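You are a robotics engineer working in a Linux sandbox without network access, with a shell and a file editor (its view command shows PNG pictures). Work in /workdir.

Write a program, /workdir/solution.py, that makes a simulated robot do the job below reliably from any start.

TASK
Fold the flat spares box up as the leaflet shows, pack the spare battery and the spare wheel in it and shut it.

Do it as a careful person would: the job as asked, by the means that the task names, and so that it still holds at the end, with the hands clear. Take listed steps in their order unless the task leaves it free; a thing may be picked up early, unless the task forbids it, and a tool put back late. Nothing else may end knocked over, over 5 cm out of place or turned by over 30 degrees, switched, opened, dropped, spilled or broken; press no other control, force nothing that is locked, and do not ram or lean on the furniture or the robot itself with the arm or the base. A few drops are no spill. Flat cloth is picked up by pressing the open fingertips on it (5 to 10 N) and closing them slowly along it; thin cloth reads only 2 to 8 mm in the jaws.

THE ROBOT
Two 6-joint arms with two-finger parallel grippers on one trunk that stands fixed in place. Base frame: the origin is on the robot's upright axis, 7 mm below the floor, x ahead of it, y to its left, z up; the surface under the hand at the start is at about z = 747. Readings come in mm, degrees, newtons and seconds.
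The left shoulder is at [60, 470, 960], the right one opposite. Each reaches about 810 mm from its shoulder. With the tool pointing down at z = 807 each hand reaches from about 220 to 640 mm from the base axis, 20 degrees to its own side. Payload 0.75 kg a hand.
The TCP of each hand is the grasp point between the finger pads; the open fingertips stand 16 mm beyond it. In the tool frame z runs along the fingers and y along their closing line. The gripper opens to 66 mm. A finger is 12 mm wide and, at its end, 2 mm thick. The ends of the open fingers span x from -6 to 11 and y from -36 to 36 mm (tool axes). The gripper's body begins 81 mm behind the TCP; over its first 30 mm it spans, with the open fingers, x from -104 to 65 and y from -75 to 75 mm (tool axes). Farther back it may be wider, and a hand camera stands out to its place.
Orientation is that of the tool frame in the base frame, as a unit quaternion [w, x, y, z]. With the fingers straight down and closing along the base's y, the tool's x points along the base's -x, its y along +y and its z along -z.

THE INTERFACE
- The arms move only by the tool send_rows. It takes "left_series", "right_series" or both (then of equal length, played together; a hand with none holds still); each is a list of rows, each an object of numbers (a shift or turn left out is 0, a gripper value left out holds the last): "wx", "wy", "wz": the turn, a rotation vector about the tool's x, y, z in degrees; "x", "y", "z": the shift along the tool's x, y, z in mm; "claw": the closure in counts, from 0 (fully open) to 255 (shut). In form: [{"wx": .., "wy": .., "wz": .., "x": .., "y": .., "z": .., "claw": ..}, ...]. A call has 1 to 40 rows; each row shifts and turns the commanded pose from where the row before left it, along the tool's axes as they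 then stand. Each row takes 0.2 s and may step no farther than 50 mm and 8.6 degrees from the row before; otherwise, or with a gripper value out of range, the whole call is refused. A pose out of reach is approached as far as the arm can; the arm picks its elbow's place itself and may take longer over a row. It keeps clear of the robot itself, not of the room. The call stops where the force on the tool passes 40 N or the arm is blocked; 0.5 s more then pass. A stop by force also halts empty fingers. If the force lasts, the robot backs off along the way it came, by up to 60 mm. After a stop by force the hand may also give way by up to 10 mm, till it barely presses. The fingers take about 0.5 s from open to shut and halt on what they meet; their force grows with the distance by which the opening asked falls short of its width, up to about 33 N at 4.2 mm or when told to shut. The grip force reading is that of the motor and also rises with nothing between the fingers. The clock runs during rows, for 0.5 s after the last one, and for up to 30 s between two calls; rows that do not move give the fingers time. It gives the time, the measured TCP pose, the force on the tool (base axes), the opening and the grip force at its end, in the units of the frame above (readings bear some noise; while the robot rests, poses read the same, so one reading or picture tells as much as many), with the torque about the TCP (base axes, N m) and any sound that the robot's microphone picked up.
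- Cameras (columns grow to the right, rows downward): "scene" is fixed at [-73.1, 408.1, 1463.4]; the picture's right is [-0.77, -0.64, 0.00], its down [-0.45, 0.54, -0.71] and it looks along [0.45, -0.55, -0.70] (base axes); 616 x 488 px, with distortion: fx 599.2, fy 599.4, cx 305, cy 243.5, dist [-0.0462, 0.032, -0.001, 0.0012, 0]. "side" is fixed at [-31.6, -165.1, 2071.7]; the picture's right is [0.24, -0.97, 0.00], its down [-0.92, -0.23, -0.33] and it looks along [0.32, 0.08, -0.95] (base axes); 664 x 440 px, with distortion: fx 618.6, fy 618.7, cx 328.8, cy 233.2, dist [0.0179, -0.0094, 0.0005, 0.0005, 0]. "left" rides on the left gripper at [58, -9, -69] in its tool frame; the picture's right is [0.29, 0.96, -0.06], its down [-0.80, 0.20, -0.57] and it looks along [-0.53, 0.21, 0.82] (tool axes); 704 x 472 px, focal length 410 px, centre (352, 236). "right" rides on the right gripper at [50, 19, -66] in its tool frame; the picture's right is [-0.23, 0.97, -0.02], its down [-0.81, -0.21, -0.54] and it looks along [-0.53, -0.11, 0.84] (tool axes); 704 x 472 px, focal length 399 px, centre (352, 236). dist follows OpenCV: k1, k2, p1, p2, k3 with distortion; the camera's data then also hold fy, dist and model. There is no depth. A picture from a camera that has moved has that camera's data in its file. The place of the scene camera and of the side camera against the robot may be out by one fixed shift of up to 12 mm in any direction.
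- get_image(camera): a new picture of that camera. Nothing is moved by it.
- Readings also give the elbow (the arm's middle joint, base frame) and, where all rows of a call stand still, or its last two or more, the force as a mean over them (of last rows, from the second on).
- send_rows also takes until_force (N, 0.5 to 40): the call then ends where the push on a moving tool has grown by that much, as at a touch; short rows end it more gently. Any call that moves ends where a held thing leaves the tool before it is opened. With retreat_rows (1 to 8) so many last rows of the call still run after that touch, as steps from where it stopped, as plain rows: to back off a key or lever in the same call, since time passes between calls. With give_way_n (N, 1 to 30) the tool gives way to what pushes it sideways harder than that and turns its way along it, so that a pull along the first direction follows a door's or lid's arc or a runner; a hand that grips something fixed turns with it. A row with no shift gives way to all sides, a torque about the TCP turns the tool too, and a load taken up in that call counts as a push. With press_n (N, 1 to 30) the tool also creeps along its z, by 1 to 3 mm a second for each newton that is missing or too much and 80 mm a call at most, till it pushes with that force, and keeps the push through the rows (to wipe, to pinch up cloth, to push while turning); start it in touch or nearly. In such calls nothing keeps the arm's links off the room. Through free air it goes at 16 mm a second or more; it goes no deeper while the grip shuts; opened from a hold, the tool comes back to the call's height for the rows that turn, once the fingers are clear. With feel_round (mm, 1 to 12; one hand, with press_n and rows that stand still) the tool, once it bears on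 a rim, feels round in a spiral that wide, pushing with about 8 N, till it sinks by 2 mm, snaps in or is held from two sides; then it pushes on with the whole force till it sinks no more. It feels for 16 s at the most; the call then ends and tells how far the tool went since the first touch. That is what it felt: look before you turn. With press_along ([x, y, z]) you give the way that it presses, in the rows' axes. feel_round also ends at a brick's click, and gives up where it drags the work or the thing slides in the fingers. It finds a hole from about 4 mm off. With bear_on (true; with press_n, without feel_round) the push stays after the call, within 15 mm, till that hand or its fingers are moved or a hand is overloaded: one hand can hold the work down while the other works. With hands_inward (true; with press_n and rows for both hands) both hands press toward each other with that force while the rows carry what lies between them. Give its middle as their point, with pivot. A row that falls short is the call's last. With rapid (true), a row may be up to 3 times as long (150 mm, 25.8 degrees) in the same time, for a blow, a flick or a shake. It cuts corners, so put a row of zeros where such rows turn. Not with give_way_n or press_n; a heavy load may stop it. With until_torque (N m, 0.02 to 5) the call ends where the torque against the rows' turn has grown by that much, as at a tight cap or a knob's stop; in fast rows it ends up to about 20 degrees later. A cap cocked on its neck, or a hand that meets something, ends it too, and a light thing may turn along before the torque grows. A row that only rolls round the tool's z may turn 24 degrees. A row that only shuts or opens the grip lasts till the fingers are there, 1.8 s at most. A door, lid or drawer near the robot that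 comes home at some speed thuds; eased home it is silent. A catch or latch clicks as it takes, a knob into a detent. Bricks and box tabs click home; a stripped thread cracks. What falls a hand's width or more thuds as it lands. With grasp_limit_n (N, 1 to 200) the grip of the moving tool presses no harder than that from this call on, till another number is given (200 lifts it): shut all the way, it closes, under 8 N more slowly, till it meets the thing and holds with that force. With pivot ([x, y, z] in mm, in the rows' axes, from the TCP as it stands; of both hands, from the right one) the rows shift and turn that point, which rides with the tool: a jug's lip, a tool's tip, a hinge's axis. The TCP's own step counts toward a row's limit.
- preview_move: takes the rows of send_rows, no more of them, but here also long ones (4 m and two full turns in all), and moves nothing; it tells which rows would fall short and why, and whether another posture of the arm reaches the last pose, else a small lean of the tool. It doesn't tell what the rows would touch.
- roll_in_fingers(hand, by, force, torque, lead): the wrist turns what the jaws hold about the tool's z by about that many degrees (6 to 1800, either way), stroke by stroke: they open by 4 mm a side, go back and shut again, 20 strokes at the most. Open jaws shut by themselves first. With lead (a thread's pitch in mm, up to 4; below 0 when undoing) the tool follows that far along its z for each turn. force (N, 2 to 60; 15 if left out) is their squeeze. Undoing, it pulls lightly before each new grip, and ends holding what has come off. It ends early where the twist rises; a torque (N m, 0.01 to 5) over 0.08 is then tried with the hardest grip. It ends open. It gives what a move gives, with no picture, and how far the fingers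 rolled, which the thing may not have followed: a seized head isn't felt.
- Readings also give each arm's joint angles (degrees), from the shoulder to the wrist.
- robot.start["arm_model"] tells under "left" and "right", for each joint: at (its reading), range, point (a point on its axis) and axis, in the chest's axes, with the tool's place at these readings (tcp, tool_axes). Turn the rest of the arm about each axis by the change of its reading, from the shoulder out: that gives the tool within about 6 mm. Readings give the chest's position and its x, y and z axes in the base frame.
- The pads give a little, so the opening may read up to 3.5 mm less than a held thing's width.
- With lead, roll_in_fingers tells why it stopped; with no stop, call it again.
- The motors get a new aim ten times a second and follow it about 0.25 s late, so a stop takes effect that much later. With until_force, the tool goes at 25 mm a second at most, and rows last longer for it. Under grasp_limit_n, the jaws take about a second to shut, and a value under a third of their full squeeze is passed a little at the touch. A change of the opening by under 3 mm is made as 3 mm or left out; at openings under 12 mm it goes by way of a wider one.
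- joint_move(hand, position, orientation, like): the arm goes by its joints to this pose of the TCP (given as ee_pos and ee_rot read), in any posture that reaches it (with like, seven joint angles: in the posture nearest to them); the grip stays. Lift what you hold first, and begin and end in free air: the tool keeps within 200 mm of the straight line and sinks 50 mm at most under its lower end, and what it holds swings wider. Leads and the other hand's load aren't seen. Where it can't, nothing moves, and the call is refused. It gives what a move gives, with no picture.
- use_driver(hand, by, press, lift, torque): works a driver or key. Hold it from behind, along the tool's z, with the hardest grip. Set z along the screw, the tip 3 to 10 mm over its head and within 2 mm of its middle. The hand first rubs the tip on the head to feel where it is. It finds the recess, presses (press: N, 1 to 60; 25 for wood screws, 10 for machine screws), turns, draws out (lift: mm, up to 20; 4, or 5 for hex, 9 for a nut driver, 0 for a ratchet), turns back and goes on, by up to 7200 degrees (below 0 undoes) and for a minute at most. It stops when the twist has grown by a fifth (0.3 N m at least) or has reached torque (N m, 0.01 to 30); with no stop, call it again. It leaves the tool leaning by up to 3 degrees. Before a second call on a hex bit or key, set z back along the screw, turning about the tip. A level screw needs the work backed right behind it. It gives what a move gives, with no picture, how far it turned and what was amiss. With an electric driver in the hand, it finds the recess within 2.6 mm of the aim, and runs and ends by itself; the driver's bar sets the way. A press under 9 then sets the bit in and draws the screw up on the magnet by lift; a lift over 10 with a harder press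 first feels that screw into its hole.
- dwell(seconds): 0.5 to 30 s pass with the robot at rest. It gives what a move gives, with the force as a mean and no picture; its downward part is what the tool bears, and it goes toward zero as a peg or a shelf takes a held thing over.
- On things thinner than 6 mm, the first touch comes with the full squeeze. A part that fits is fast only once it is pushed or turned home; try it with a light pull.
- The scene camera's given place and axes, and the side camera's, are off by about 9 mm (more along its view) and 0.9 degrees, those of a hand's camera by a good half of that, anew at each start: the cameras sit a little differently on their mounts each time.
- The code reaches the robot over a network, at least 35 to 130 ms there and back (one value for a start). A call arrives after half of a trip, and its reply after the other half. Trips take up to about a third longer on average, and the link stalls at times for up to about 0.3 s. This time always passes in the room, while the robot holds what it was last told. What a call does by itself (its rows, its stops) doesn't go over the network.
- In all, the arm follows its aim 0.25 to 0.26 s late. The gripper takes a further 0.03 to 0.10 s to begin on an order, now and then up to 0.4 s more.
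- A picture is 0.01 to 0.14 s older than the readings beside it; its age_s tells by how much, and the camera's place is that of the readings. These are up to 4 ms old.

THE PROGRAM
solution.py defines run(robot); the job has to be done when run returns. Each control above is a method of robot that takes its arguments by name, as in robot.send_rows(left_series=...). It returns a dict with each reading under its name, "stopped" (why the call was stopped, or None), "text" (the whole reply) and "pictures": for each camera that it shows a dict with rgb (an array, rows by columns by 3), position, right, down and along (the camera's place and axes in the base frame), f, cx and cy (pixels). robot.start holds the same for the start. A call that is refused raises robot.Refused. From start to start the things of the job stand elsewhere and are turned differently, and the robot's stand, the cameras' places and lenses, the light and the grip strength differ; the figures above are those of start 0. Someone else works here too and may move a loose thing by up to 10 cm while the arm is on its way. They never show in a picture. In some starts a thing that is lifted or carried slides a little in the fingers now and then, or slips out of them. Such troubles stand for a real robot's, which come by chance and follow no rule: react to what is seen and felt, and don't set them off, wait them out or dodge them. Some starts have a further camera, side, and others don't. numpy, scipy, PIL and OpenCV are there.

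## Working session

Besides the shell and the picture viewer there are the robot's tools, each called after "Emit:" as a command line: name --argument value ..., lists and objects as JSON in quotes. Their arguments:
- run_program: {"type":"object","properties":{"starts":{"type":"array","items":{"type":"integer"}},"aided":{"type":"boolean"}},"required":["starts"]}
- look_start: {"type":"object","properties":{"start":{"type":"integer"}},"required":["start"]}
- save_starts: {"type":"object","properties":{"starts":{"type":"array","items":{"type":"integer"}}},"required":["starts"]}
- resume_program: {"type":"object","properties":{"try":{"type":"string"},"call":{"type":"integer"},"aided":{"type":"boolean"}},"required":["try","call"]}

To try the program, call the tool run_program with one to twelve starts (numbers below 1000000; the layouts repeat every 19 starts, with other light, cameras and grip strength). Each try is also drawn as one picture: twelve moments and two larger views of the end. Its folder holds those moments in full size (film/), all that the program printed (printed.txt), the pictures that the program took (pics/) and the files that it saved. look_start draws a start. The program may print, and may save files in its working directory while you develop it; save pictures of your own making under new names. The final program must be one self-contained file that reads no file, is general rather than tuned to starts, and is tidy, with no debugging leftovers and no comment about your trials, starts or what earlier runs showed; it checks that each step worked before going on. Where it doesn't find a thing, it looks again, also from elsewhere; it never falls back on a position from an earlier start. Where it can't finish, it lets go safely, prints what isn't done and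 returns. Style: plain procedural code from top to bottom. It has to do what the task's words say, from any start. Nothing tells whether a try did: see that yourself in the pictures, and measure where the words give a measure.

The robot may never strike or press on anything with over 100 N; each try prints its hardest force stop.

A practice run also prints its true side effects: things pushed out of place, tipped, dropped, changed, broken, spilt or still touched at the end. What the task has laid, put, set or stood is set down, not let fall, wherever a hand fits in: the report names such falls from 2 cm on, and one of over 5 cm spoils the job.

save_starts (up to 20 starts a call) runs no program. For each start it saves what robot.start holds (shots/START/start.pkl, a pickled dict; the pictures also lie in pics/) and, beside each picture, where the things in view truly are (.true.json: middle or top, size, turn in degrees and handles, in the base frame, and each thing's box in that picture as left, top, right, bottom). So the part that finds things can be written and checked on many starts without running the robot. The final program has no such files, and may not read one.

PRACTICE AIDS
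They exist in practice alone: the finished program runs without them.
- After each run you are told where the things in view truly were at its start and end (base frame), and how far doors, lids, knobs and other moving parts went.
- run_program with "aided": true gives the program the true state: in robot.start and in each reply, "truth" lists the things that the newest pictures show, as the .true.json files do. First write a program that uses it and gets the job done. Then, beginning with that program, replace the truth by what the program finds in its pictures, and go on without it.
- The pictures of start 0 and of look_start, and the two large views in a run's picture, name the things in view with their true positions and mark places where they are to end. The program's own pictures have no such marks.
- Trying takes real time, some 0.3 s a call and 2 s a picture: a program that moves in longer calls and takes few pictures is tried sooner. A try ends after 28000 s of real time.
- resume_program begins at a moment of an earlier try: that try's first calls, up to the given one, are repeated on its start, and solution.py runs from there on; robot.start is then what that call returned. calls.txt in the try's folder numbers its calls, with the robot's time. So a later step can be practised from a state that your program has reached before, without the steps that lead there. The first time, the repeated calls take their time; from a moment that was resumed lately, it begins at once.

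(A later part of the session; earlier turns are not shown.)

```bash
cd /workdir; for r in $(ls -d runs/* | tail -2); do echo $r; cut -c1-170 $r/out.txt | head -120; done
```

```text
runs/059_start0
== 0 find the box #0 t0
bias [-2.9 -2.  -1.2 -0.4]
== 1 clear a place for folding #33 t74
== 2 raise the far side #71 t132
 #75 look [ 375.7 -112.2   -9.7]
 #101 look [ 324.9 -140.6   -2.7]
 #117 look [ 325.9 -137.4   -2.1] fbe=23
 #130 look [ 323.1 -137.4   -2.4] fs=28 fbe=18
 #150 look [ 328.7 -138.2   -2.4] fs=82
== 3 raise the near side #150 t289
 #154 look [ 328.7 -138.2   -2.4]
 #169 look [ 393.1 -109.    -8. ]
 #182 look [394.5 -98.4  -9. ] nbe=11
 #198 look [398.1 -92.4  -9.5] nbe=29
 #215 look [404.1 -93.   -9.9] ns=28 nbe=28
   #223 ['raise_side', 'fold_up'] right hand out of reach, approached as far as the arm can: row 1 (row 1: joint 2 at its end (1 is at the shoulder); short by 4.0 mm and 
Trying to raise the near side: the right hand fell short.
 #232 look [420.5 -99.  -14.7] ns=68
 #245 look [ 397.3 -112.    -8.1]
 #265 look [ 396.3 -111.2   -8.7] ns=82
== 4 keep the place clear #265 t496
== 5 square the near side #269 t503
 #273 look [ 396.3 -111.2   -8.7]
 #288 look [347.5   7.2  -0.3]
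 #318 look [348.3   9.2   0.2] ns=90 nfe=-23 nbe=-17
== 6 square the far side #318 t598
 #322 look [348.3   9.2   0.2]
 #350 look [347.3   9.6   0. ] fs=90 ffe=-21 fbe=-17
== 7 fold the near front ear #350 t665
 #356 look [347.3   9.6   0. ]
   #370 ['turn_ear_in', 'swing'] left hand out of reach, approached as far as the arm can: row 22 (row 22: joint 6 at its end (1 is at the shoulder); short by 0.0 mm and 
Trying to fold the near front ear: the left hand fell short.
 #385 look [339.7   0.8   2.8] nfe=87
== 8 fold the far front ear #385 t731
 #391 look [339.7   0.8   2.8]
 #416 look [339.7   0.8   2.8] ffe=87
== 9 roll and lock the front wall #416 t792
 #422 look [339.7   0.8   2.8]
 #452 look [339.5   3.4   2.9] front=13
 #482 look [336.5  -0.8   2.8] front=90 rim=70 inner=108
 #504 look [335.5  -2.2   2.8]
 #524 look [334.5  -3.8   2.8]
   #538 ['press_rim', 'stay'] stopped in row 3 (left hand): the force on the tool passed its limit at 42 N (the readings are from after the stop); the commanded pose is n
Trying to roll and lock the front wall: stopped in row 3 (left hand): the force on the tool passed its limit at 42 N (the readings are from after the stop); the commanded
 #552 look [335.7 -11.6   2.6]
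   #567 ['lock_front', 'roll_front'] stopped in row 2 (left hand): the held thing left the tool; the commanded pose is now the measured one
   #569 ['lock_front', 'roll_front'] stopped in row 2 (left hand): the held thing left the tool; the commanded pose is now the measured one
 #583 look [341.7 -12.8   2.2] front=51 rim=21 inner=66
   #600 ['lock_front', 'roll_front'] stopped in row 2 (left hand): the held thing left the tool; the commanded pose is now the measured one
 #614 look [348.9 -17.4   2.5] front=48 rim=20 inner=66
 #643 look [352.1 -20.6   2.5] front=49 rim=20 inner=66
   #667 ['let_go', 'shift_hand'] stopped in row 5 (left hand): the held thing left the tool; the commanded pose is now the measured one
 #674 look [351.7 -21.8   2.2] front=51 rim=20 inner=54
   #700 ['let_go', 'shift_hand'] stopped in row 5 (left hand): the held thing left the tool; the commanded pose is now the measured one
 #707 look [352.3 -22.8   2. ] front=52 rim=31 inner=66
   #732 ['withdraw', 'shift_hand'] stopped in row 1 (left hand): the arm was blocked; the commanded pose is now the measured one
Trying to roll and lock the front wall: stopped in row 1 (left hand): the arm was blocked; the commanded pose is now the measured one.
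 #746 look [352.9 -23.2   2.6] front=51 rim=22 inner=66
   #763 ['lock_front', 'roll_front'] stopped in row 2 (left hand): the held thing left the tool; the commanded pose is now the measured one
   #771 ['let_go', 'shift_hand'] stopped in row 5 (left hand): the arm was blocked; the commanded pose is now the measured one
Trying to roll and lock the front wall: stopped in row 5 (left hand): the arm was blocked; the commanded pose is now the measured one.
 #785 look [353.1 -24.4   3.1] front=51 rim=19 inner=66
FAILED roll and lock the front wall
runs/059_start10
== 0 find the box #0 t0
bias [ 0.2 -2.5  0.3 -0.2]
== 1 clear a place for folding #31 t72
== 2 raise the far side #72 t132
 #76 look [ 389.8 -189.7   -1.1]
 #101 look [ 324.6 -154.1    2. ]
 #117 look [ 324.8 -152.9    2.6] fbe=24
 #132 look [ 322.  -154.1    2.7] fs=28 fbe=22
 #148 look [ 322.2 -154.9    2.7] fs=79
== 3 raise the near side #148 t286
 #152 look [ 322.2 -154.9    2.7]
 #167 look [ 391.2 -109.3   -6.1]
 #181 look [ 402.2 -107.3  -10.4] nbe=11
 #197 look [ 404.2 -104.5  -10.9] nbe=30
 #211 look [ 408.2 -104.3  -11. ] ns=28 nbe=28
 #226 look [ 389.8 -110.3   -7.5]
 #246 look [ 385.8 -111.3   -7.7] ns=82
== 4 keep the place clear #246 t468
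== 5 square the near side #250 t474
 #254 look [ 385.8 -111.3   -7.7]
 #269 look [342.    5.5  -0.2]
 #296 look [341.8   7.9   0.7] ns=90 nfe=-21 nbe=-13
== 6 square the far side #296 t566
 #300 look [341.8   7.9   0.7]
 #332 look [340.4   7.9   0.3] fs=93 ffe=-34 fbe=-34
== 7 fold the near front ear #332 t637
 #338 look [340.4   7.9   0.3]
   #355 ['turn_ear_in', 'swing'] left hand out of reach, approached as far as the arm can: row 22 (row 22: joint 6 at its end (1 is at the shoulder); short by 1.0 mm and 
Trying to fold the near front ear: the left hand fell short.
 #369 look [332.2  -1.1   2.7] nfe=86
== 8 fold the far front ear #369 t706
 #375 look [332.2  -1.1   2.7]
 #399 look [332.   -0.7   3. ] ffe=86
== 9 roll and lock the front wall #399 t765
 #405 look [332.   -0.7   3. ]
 #438 look [328.8   0.3   3. ] front=13
   #455 ['lock_front', 'roll_front'] stopped in row 3 (left hand): the held thing left the tool; the commanded pose is now the measured one
   #457 ['lock_front', 'roll_front'] stopped in row 3 (left hand): the held thing left the tool; the commanded pose is now the measured one
 #469 look [331.   -2.3   2.3] front=51 rim=56 inner=35
 #501 look [330.6  -6.9   2.6] front=50 rim=44 inner=52
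 #533 look [330.  -10.3   2.3] front=52 rim=45 inner=64
   #557 ['let_go', 'shift_hand'] stopped in row 5 (left hand): the force on the tool passed its limit at 40 N (the readings are from after the stop); the commanded pose i
Trying to roll and lock the front wall: stopped in row 5 (left hand): the force on the tool passed its limit at 40 N (the readings are from after the stop); the commanded
 #571 look [331.2  -6.1   2.7] front=52 rim=33 inner=64
   #594 ['let_go', 'shift_hand'] stopped in row 5 (left hand): the held thing left the tool; the commanded pose is now the measured one
 #601 look [330.4  -8.7   2.9] front=52 rim=30 inner=51
   #627 ['withdraw', 'shift_hand'] stopped in row 1 (left hand): the arm was blocked; the commanded pose is now the measured one
Trying to roll and lock the front wall: stopped in row 1 (left hand): the arm was blocked; the commanded pose is now the measured one.
 #641 look [332.   -6.5   3.5] front=52 rim=31 inner=64
 #667 look [337.2  -7.7   3.5] front=48 rim=30 inner=64
   #683 ['lock_front', 'roll_front'] stopped in row 2 (left hand): the held thing left the tool; the commanded pose is now the measured one
   #692 ['let_go', 'shift_hand'] stopped in row 5 (left hand): the force on the tool passed its limit at 40 N (the readings are from after the stop); the commanded pose i
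Trying to roll and lock the front wall: stopped in row 5 (left hand): the force on the tool passed its limit at 40 N (the readings are from after the stop); the commanded
 #706 look [339.4  -4.5   4.3] front=52 rim=30 inner=64
   #724 ['lock_front', 'roll_front'] stopped in row 2 (left hand): the held thing left the tool; the commanded pose is now the measured one
 #739 look [339.2  -1.9   4.6] front=52 rim=29 inner=64
 #769 look [344.2  -3.1   4.6] front=48 rim=29 inner=64
 #797 look [350.4  -5.5   4.3] front=47 rim=28 inner=64
   #815 ['lock_front', 'roll_front'] stopped in row 2 (left hand): the held thing left the tool; the commanded pose is now the measured one
   #823 ['let_go', 'shift_hand'] stopped in row 5 (left hand): the force on the tool passed its limit at 40 N (the readings are from after the stop); the commanded pose i
Trying to roll and lock the front wall: stopped in row 5 (left hand): the force on the tool passed its limit at 40 N (the readings are from after the stop); the commanded
FAILED roll and lock the front wall
```

```bash
cd /workdir && cat > tr.sh <<'E'
#!/bin/bash
# tr.sh run from to
awk -v a=$2 -v b=$3 '/^#/{n=substr($1,2)+0} n>=a&&n<=b' runs/$1*/trace.txt | grep -v -e view_from -e 'withdraw>' -e '>travel' | sed -E 's/ [a-z_]+>([a-z_]+>[a-z_]+) / \1 /' | cut -c1-${4:-150}
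E
chmod +x tr.sh; ./tr.sh 059_start0 453 552; echo; ./tr.sh 059_start10 440 469
```

```text
#454 hold_down>arrive r g0/26 F(2,2,4) m(-3,1,0) | (342,5,3) 0
#455 arrive>settle r g0/26 F(-8,-8,2) m(0,-1,-2) | (342,5,3) 0
#456 arrive>settle r g0/26 F(-1,-2,-7) m(-1,-2,-2) | (342,5,3) 0
#457 arrive>settle r g0/26 F(2,4,-6) m(0,1,1) | (342,5,3) 0
#458 arrive>settle r g0/26 F(4,5,-4) m(0,0,0) | (342,5,3) 0
#459 hold_down>arrive r g0/26 F(3,3,3) m(-1,0,0) | (342,5,3) 0
#460 hold_down>stay r g0/26 F(10,11,18) m(-1,-1,-2) | (342,5,3) 0
#462 roll_front>arrive l g0/26 F(-6,1,4) m(-1,1,0) | (342,5,3) 0
#463 arrive>settle l g0/26 F(-4,2,4) m(1,0,0) | (342,5,3) 0
#464 roll_front>arrive l g0/26 F(-6,2,5) m(-1,0,0) | (342,5,3) 0
#465 lock_front>roll_front l g0/26 F(-5,3,4) m(0,2,-1) | (342,5,3) 0
#466 lock_front>roll_front l g59/0 F(-7,8,2) m(1,0,0) | (342,5,3) 0 inner=7 rim=8 front=84 ffe=89 nfe=89
#467 lock_front>roll_front l g60/1 F(-4,5,7) m(2,-3,5) | (342,4,3) 0 rim=78 inner=12 front=89
#468 lock_front>roll_front l g46/1 F(0,1,9) m(1,0,2) | (342,4,3) 0 rim=89 front=84 inner=28
#469 lock_front>roll_front l g43/2 F(-3,3,7) m(-1,0,-1) | (342,4,3) 0 front=88 rim=95 inner=39
#470 lock_front>roll_front l g34/2 F(-4,4,7) m(-1,-2,1) | (342,4,3) 0 inner=45 rim=97
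#471 lock_front>roll_front l g24/2 F(-6,5,6) m(-1,-3,1) | (342,4,3) 0 inner=58
#472 lock_front>roll_front l g27/2 F(0,0,8) m(0,-2,4) | (342,4,3) 0 inner=60
#473 lock_front>roll_front l g8/26 F(0,-1,-3) m(0,-1,3) | (342,4,3) 0 front=90 inner=109 rim=71
#474 roll_front>wait | (342,4,3) 0
#475 let_go>stay l g32/0 F(7,-9,-4) m(0,-1,3) | (342,4,3) 0
#476 let_go>shift_hand l g32/0 F(-1,0,-6) m(2,-2,2) | (342,4,3) 0
#484 hold_down>arrive r g0/26 F(1,2,4) m(0,1,0) | (339,1,3) 0
#485 arrive>settle r g0/26 F(0,2,2) m(0,0,-1) | (339,1,3) 0
#486 hold_down>arrive r g0/26 F(2,2,4) m(1,-1,0) | (339,1,3) 0
#487 hold_down>stay r g0/26 F(3,5,16) m(1,-1,-1) | (339,1,3) 0
#489 press_rim>arrive l g0/24 F(2,-3,4) m(-1,2,2) | (339,1,3) 0
#490 arrive>settle l g0/24 F(-4,5,3) m(-1,-1,1) | (339,1,3) 0
#491 arrive>settle l g0/24 F(-8,8,1) m(0,0,0) | (339,1,3) 0
#492 press_rim>arrive l g0/23 F(0,-2,6) m(0,1,0) | (339,1,3) 0
#493 press_rim>stay l g0/24 F(1,-1,20) m(0,1,0) | (339,1,3) 0
#494 press_rim>stay l g0/24 F(7,-7,25) m(0,1,0) | (339,1,3) 0 inner=108
#495 press_rim>stay l g0/24 F(8,-7,34) m(0,1,0) | (339,1,3) 0
#496 press_rim>stay l g0/24 F(6,-8,34) m(0,1,0) | (339,1,3) 0
#497 press_rim>wait | (339,1,3) 0
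#498 press_rim>shift_hand l g0/23 F(0,0,-6) m(0,0,-1) | (339,1,3) 0
#506 hold_down>arrive r g0/26 F(2,2,3) m(0,1,2) | (338,0,3) 0
#507 arrive>settle r g0/26 F(1,2,4) m(0,0,0) | (338,0,3) 0
#508 hold_down>arrive r g0/26 F(2,3,3) m(0,-1,0) | (338,0,3) 0
#509 hold_down>stay r g0/26 F(7,6,19) m(-1,-2,-2) | (338,0,3) 0
#511 press_rim>arrive l g0/22 F(1,-2,4) m(0,0,-1) | (338,0,3) 0
#512 press_rim>arrive l g0/22 F(2,-2,7) m(0,0,1) | (338,0,3) 0
#513 press_rim>stay l g0/23 F(3,-3,19) m(0,0,1) | (338,0,3) 0
#514 press_rim>stay l g0/22 F(5,-6,28) m(0,0,1) | (338,0,3) 0
#515 press_rim>stay l g0/23 F(7,-8,35) m(0,0,0) | (338,0,3) 0
#516 press_rim>stay l g0/22 F(6,-8,37) m(0,0,0) | (338,0,3) 0
#517 press_rim>wait | (338,0,3) 0 inner=106
#518 press_rim>shift_hand l g0/22 F(-1,0,-6) m(1,0,-1) | (338,0,3) 0
#526 hold_down>arrive r g0/26 F(-1,-1,4) m(-1,-4,-2) | (337,-2,3) 0
#527 arrive>settle r g0/25 F(-6,-8,3) m(1,-1,0) | (337,-2,3) 0
#528 arrive>settle r g0/26 F(-5,-7,4) m(0,-1,-1) | (337,-2,3) 0
#529 arrive>settle r g0/26 F(-2,-1,-6) m(0,0,-1) | (337,-2,3) 0
#530 hold_down>arrive r g0/26 F(-7,-7,4) m(2,1,0) | (337,-2,3) 0
#531 hold_down>stay r g0/26 F(-1,-3,14) m(2,1,-1) | (337,-2,3) 0
#533 press_rim>arrive l g0/23 F(1,-1,4) m(1,1,0) | (337,-2,3) 0
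#534 press_rim>arrive l g0/23 F(2,-2,8) m(1,0,1) | (337,-2,3) 0
#535 press_rim>stay l g0/23 F(4,-3,18) m(1,0,1) | (337,-2,3) 0
#536 press_rim>stay l g0/24 F(4,-2,25) m(1,0,1) | (337,-2,3) 0
#537 press_rim>stay l g0/23 F(8,-9,33) m(1,0,0) | (337,-2,3) 0
#538 press_rim>stay l g0/0 F(0,1,3) m(0,2,1) | (337,-2,3) 0 rim=69 inner=66 front=89
    stopped in row 3 (left hand): the force on the tool passed its limit at 42 N (the readings are from after the stop); the commanded pose is now the
#539 let_go>stay r g0/26 F(-5,-5,0) m(4,4,4) | (338,-2,3) 0 inner=64
#540 let_go>shift_hand r g0/26 F(6,9,-4) m(5,5,14) | (338,-2,3) 0
#543 let_go>stay l g0/0 F(-5,7,2) m(1,-1,1) | (338,-3,3) 0 rim=67
#544 let_go>shift_hand l g0/0 F(-1,0,-5) m(3,-6,10) | (339,-10,3) 0 inner=62 rim=55 front=52 nfe=87

#440 hold_down>arrive r g0/17 F(-2,-3,4) m(0,2,3) | (329,3,3) 0
#441 arrive>settle r g0/17 F(0,0,2) m(0,0,0) | (329,3,3) 0
#442 hold_down>arrive r g0/16 F(-7,-7,6) m(-1,-1,1) | (329,3,3) 0
#443 hold_down>stay r g0/17 F(5,10,18) m(-1,0,0) | (329,3,3) 0
#445 roll_front>arrive l g0/16 F(-6,2,6) m(-1,4,-2) | (329,3,3) 0
#446 arrive>settle l g0/16 F(-2,1,-6) m(0,1,-1) | (329,3,3) 0
#447 arrive>settle l g0/16 F(6,-3,-9) m(0,-1,1) | (329,3,3) 0
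#448 arrive>settle l g0/15 F(-5,3,5) m(-1,-1,0) | (329,3,3) 0
#449 roll_front>arrive l g0/16 F(-4,1,5) m(0,0,0) | (329,3,3) 0
#450 lock_front>roll_front l g0/16 F(-4,3,5) m(-1,1,0) | (329,3,3) 0
#451 lock_front>roll_front l g57/0 F(-6,8,1) m(0,1,1) | (330,3,3) 0 inner=7 rim=8 front=82 nfe=89 ffe=89
#452 lock_front>roll_front l g58/1 F(-4,5,8) m(1,-5,6) | (330,2,3) 0 rim=78 inner=12 front=88
#453 lock_front>roll_front l g47/2 F(-3,5,10) m(0,-1,1) | (330,2,3) 0 rim=85 inner=33 front=83
#454 lock_front>roll_front l g42/2 F(-1,3,9) m(0,-3,2) | (330,2,3) 0 front=85 inner=44
#455 lock_front>roll_front l g33/1 F(0,-2,2) m(-2,-3,0) | (330,3,3) 0 front=88 inner=47 rim=95
    stopped in row 3 (left hand): the held thing left the tool; the commanded pose is now the measured one
#456 lock_front>roll_front l g33/2 F(1,-3,0) m(-2,-3,0) r g0/17 F(-6,-5,13) m(0,-1,0) | (330,3,3) 0
#457 lock_front>roll_front l g26/2 F(0,1,1) m(1,-4,6) | (331,3,3) 0 inner=53
    stopped in row 3 (left hand): the held thing left the tool; the commanded pose is now the measured one
#458 lock_front>roll_front l g26/3 F(-7,9,2) m(1,-4,6) r g0/16 F(-1,1,12) m(0,-1,0) | (331,3,3) 0
#459 lock_front>roll_front l g28/3 F(-6,10,8) m(6,-4,14) | (332,1,2) 0 front=90 rim=96
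#460 lock_front>roll_front l g21/21 F(7,-10,-6) m(5,-7,12) | (332,1,2) 0 inner=63 front=89
#461 roll_front>wait | (332,1,2) 0 inner=65
#462 let_go>stay l g33/2 F(7,-13,-4) m(5,-7,13) | (332,1,2) 0 inner=58 rim=94
#463 let_go>shift_hand l g32/0 F(-1,1,-7) m(4,-5,9) | (332,2,2) 0 inner=35 rim=56 front=51 nfe=87
```

```bash
cd /workdir && ./tr.sh 059_start0 102 113; ./tr.sh 059_start0 170 228; echo; ./tr.sh 059_start10 168 194; ./tr.sh 059_start10 308 326
```

```text
#103 pinch_ear>arrive r g66/0 F(2,2,4) m(1,0,-1) | (328,-139,-2) 0
#104 arrive>settle r g66/0 F(10,4,-5) m(-1,-1,-1) | (328,-139,-2) 0
#105 arrive>settle r g66/0 F(-9,-5,2) m(0,1,0) | (328,-139,-2) 0
#106 arrive>settle r g66/0 F(-10,-3,2) m(1,0,1) | (328,-139,-2) 0
#107 arrive>settle r g66/0 F(9,5,-5) m(1,0,2) | (328,-139,-2) 0
#108 pinch_ear>arrive r g66/0 F(0,-2,4) m(-1,0,0) | (328,-139,-2) 0
#109 pinch_ear>stay r g66/0 F(3,1,12) m(-1,0,-2) | (328,-139,-2) 0
#110 raise_side>pinch_ear r g61/7 F(-3,-3,10) m(-1,0,-2) | (328,-139,-2) 0
#111 raise_side>pinch_ear r g51/7 F(-11,-12,13) m(-2,-3,-4) | (328,-137,-2) 0 fbe=54
#112 raise_side>pinch_ear r g66/0 F(10,11,-6) m(1,-1,1) | (329,-135,-2) 0 fbe=23
#113 raise_side>pinch_ear r g66/0 F(10,6,-4) m(2,1,0) | (329,-135,-2) 0
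#171 pinch_ear>arrive r g66/0 F(2,2,4) m(-2,1,0) | (396,-107,-8) 0
#172 arrive>settle r g66/0 F(-5,-7,2) m(0,0,0) | (396,-107,-8) 0
#173 pinch_ear>arrive r g66/0 F(-4,-3,4) m(-1,1,0) | (396,-107,-8) 0
#174 pinch_ear>stay r g66/0 F(-3,-3,16) m(-1,1,-1) | (396,-107,-8) 0
#175 raise_side>pinch_ear r g61/8 F(-2,-4,13) m(-1,-1,-1) | (396,-108,-8) 0
#176 raise_side>pinch_ear r g50/0 F(-5,-12,8) m(-2,-2,-5) | (397,-105,-8) 0 nbe=11
#177 raise_side>pinch_ear r g66/0 F(5,12,-5) m(-1,-2,-1) | (398,-101,-8) 0
#178 raise_side>pinch_ear r g66/0 F(6,8,-4) m(0,0,-2) | (397,-96,-8) 0
#184 pinch_ear>arrive r g66/0 F(2,2,4) m(-2,-1,0) | (397,-96,-8) 0
#185 arrive>settle r g66/0 F(-5,-7,3) m(-1,-1,-1) | (397,-96,-8) 0
#186 arrive>settle r g66/0 F(-2,-2,-5) m(1,0,1) | (397,-96,-8) 0
#187 arrive>settle r g66/0 F(6,6,-4) m(0,-1,-1) | (397,-96,-8) 0
#188 arrive>settle r g66/0 F(-2,-4,-5) m(1,1,1) | (397,-96,-8) 0
#189 pinch_ear>arrive r g66/0 F(-4,-3,4) m(0,3,1) | (397,-96,-8) 0
#190 pinch_ear>stay r g66/0 F(-3,-2,9) m(0,1,-1) | (397,-96,-8) 0
#191 raise_side>pinch_ear r g60/7 F(-2,-4,11) m(0,0,-1) | (397,-98,-8) 0
#192 raise_side>pinch_ear r g51/3 F(-7,-12,10) m(-1,0,-4) | (400,-92,-9) 0 nbe=62
#193 raise_side>pinch_ear r g66/0 F(6,12,-6) m(1,1,0) | (401,-90,-9) 0 nbe=29
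#194 raise_side>pinch_ear r g66/0 F(5,8,-2) m(1,1,-1) | (401,-90,-9) 0
#200 lift_by_ear>arrive r g60/0 F(1,3,4) m(-2,0,2) | (401,-90,-9) 0
#201 arrive>settle r g60/0 F(-5,-7,3) m(-1,0,1) | (401,-90,-9) 0
#202 arrive>settle r g60/0 F(-4,-6,4) m(-1,0,0) | (401,-90,-9) 0
#203 arrive>settle r g60/0 F(-6,-8,3) m(0,0,1) | (401,-90,-9) 0
#204 arrive>settle r g60/0 F(0,0,4) m(0,1,-1) | (401,-90,-9) 0
#205 lift_by_ear>arrive r g60/0 F(0,0,4) m(-1,0,-2) | (401,-90,-9) 0
#206 lift_by_ear>stay r g41/19 F(0,-1,2) m(0,0,-3) | (402,-90,-9) 0
#207 raise_side>lift_by_ear r g41/18 F(-11,-6,7) m(0,0,-3) | (405,-90,-9) 0 ns=55
#208 lift_by_ear>wait | (405,-90,-9) 0
#209 raise_side>lift_by_ear r g41/20 F(9,6,-7) m(2,0,-3) | (405,-91,-9) 0 ns=33
#210 raise_side>lift_by_ear r g55/0 F(-2,-1,-7) m(0,-1,-3) | (407,-91,-10) 0 ns=28
#211 raise_side>lift_by_ear r g55/0 F(7,8,-3) m(1,1,-2) | (407,-91,-10) 0
#217 fold_up>arrive r g50/0 F(2,2,4) m(0,0,0) | (407,-91,-10) 0
#218 fold_up>arrive r g50/0 F(1,3,3) m(-1,0,-1) | (407,-91,-10) 0
#219 raise_side>fold_up r g34/8 F(2,6,8) m(0,0,-1) | (409,-92,-10) 0
#220 raise_side>fold_up r g28/8 F(-8,-12,6) m(0,0,-1) | (409,-92,-10) 0 ns=50
#221 raise_side>fold_up r g17/9 F(-10,-12,5) m(1,-1,-1) | (409,-92,-10) 0 ns=83
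#222 raise_side>fold_up r g2/24 F(-23,-21,9) m(3,0,6) | (403,-90,-10) 4 ns=131 nbe=3
#223 raise_side>fold_up r g2/33 F(-17,-17,8) m(-5,2,14) | (403,-89,-10) 5
    right hand out of reach, approached as far as the arm can: row 1 (row 1: joint 2 at its end (1 is at the shoulder); short by 4.0 mm and 2.0 degree
#224 let_go>stay r g26/0 F(-24,-22,6) m(3,4,8) | (423,-97,-14) 0 ns=68 nbe=16
#225 let_go>stay r g50/0 F(4,3,4) m(1,3,2) | (423,-97,-14) 0
#226 let_go>stay r g66/0 F(-12,-10,4) m(1,3,2) | (423,-97,-14) 0

#169 pinch_ear>arrive r g66/0 F(2,3,4) m(-2,0,1) | (391,-107,-6) 0
#170 arrive>settle r g66/0 F(-4,-5,4) m(-1,-1,0) | (391,-107,-6) 0
#171 arrive>settle r g66/0 F(-5,-7,3) m(0,0,0) | (391,-107,-6) 0
#172 pinch_ear>arrive r g66/0 F(-4,-3,5) m(0,1,1) | (391,-107,-6) 0
#173 pinch_ear>stay r g66/0 F(0,0,12) m(0,1,0) | (391,-107,-6) 0
#174 raise_side>pinch_ear r g61/5 F(-3,-6,13) m(0,-1,0) | (390,-108,-6) 0
#175 raise_side>pinch_ear r g49/0 F(-5,-11,10) m(-1,-3,-3) | (391,-106,-6) 0 nbe=13
#176 raise_side>pinch_ear r g65/0 F(5,10,-3) m(1,-1,2) | (393,-101,-6) 0 nbe=11
#177 raise_side>pinch_ear r g66/0 F(6,7,-3) m(1,-1,0) | (402,-105,-10) 0
#183 pinch_ear>arrive r g66/0 F(2,2,4) m(-2,1,-1) | (402,-105,-10) 0
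#184 arrive>settle r g66/0 F(5,8,-6) m(-2,-1,-1) | (402,-105,-10) 0
#185 arrive>settle r g66/0 F(0,0,-5) m(-1,-1,0) | (402,-105,-10) 0
#186 arrive>settle r g66/0 F(-4,-4,3) m(0,-1,0) | (402,-105,-10) 0
#187 arrive>settle r g66/0 F(-5,-6,2) m(0,-1,0) | (402,-105,-10) 0
#188 pinch_ear>arrive r g66/0 F(-3,-4,5) m(0,0,1) | (402,-105,-10) 0
#189 pinch_ear>stay r g66/0 F(-3,-2,18) m(0,0,0) | (402,-105,-10) 0
#190 raise_side>pinch_ear r g59/5 F(-4,-4,12) m(0,-1,0) | (402,-106,-10) 0
#191 raise_side>pinch_ear r g50/3 F(-6,-13,10) m(0,-1,-1) | (403,-104,-10) 0 nbe=66
#192 raise_side>pinch_ear r g66/0 F(7,12,-6) m(1,-1,2) | (404,-102,-11) 0 nbe=30
#193 raise_side>pinch_ear r g66/0 F(6,8,-4) m(1,1,1) | (404,-102,-11) 0
#308 hold_down>stay l g0/15 F(3,-1,16) m(1,-2,1) | (342,10,1) 0
#310 press_over>arrive r g0/16 F(3,3,3) m(0,-1,0) | (342,10,1) 0
#311 arrive>settle r g0/16 F(-3,-4,2) m(-1,-1,-1) | (342,10,1) 0
#312 arrive>settle r g0/16 F(7,6,-5) m(2,2,3) | (342,10,1) 0
#313 arrive>settle r g0/16 F(12,11,-4) m(0,1,1) | (342,10,1) 0
#314 arrive>settle r g0/16 F(-4,-4,2) m(0,1,1) | (342,10,1) 0
#315 press_over>arrive r g0/15 F(1,2,3) m(-1,0,2) | (342,10,1) 0
#316 square_side>press_over r g0/16 F(12,11,0) m(4,-4,2) | (342,9,1) 0 fs=127 fbe=1
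#317 press_over>insist r g0/16 F(14,7,0) m(3,1,4) | (342,9,1) 0 fs=135
#318 press_over>insist r g0/16 F(15,10,2) m(5,1,6) | (342,9,1) 0 fs=137 fbe=-4 ffe=-4
#319 press_over>insist r g0/16 F(6,-1,14) m(5,2,6) | (341,9,1) 0 fs=144 fbe=-21 ffe=-20
#320 press_over>wait | (341,9,1) 0 fs=147 fbe=-29 ffe=-28
#321 press_over>insist r g0/16 F(13,5,13) m(3,2,3) | (341,9,1) 0 fs=150 fbe=-38 ffe=-38
#322 press_over>wait | (341,9,1) 0 fbe=-56 fs=154 ffe=-56
#323 press_over>insist r g0/17 F(14,6,9) m(1,1,0) | (341,9,0) 0 fbe=-58 ffe=-58
#324 press_over>wait | (341,9,0) 0 fbe=-68 fs=158 ffe=-68
#325 square_side>press_over r g0/16 F(-11,-11,2) m(-3,1,-1) | (341,9,0) 0 fs=93 fbe=-34 ffe=-34
#326 press_over>shift_hand r g0/16 F(-2,-1,-6) m(-3,-1,-3) | (341,9,0) 0
```

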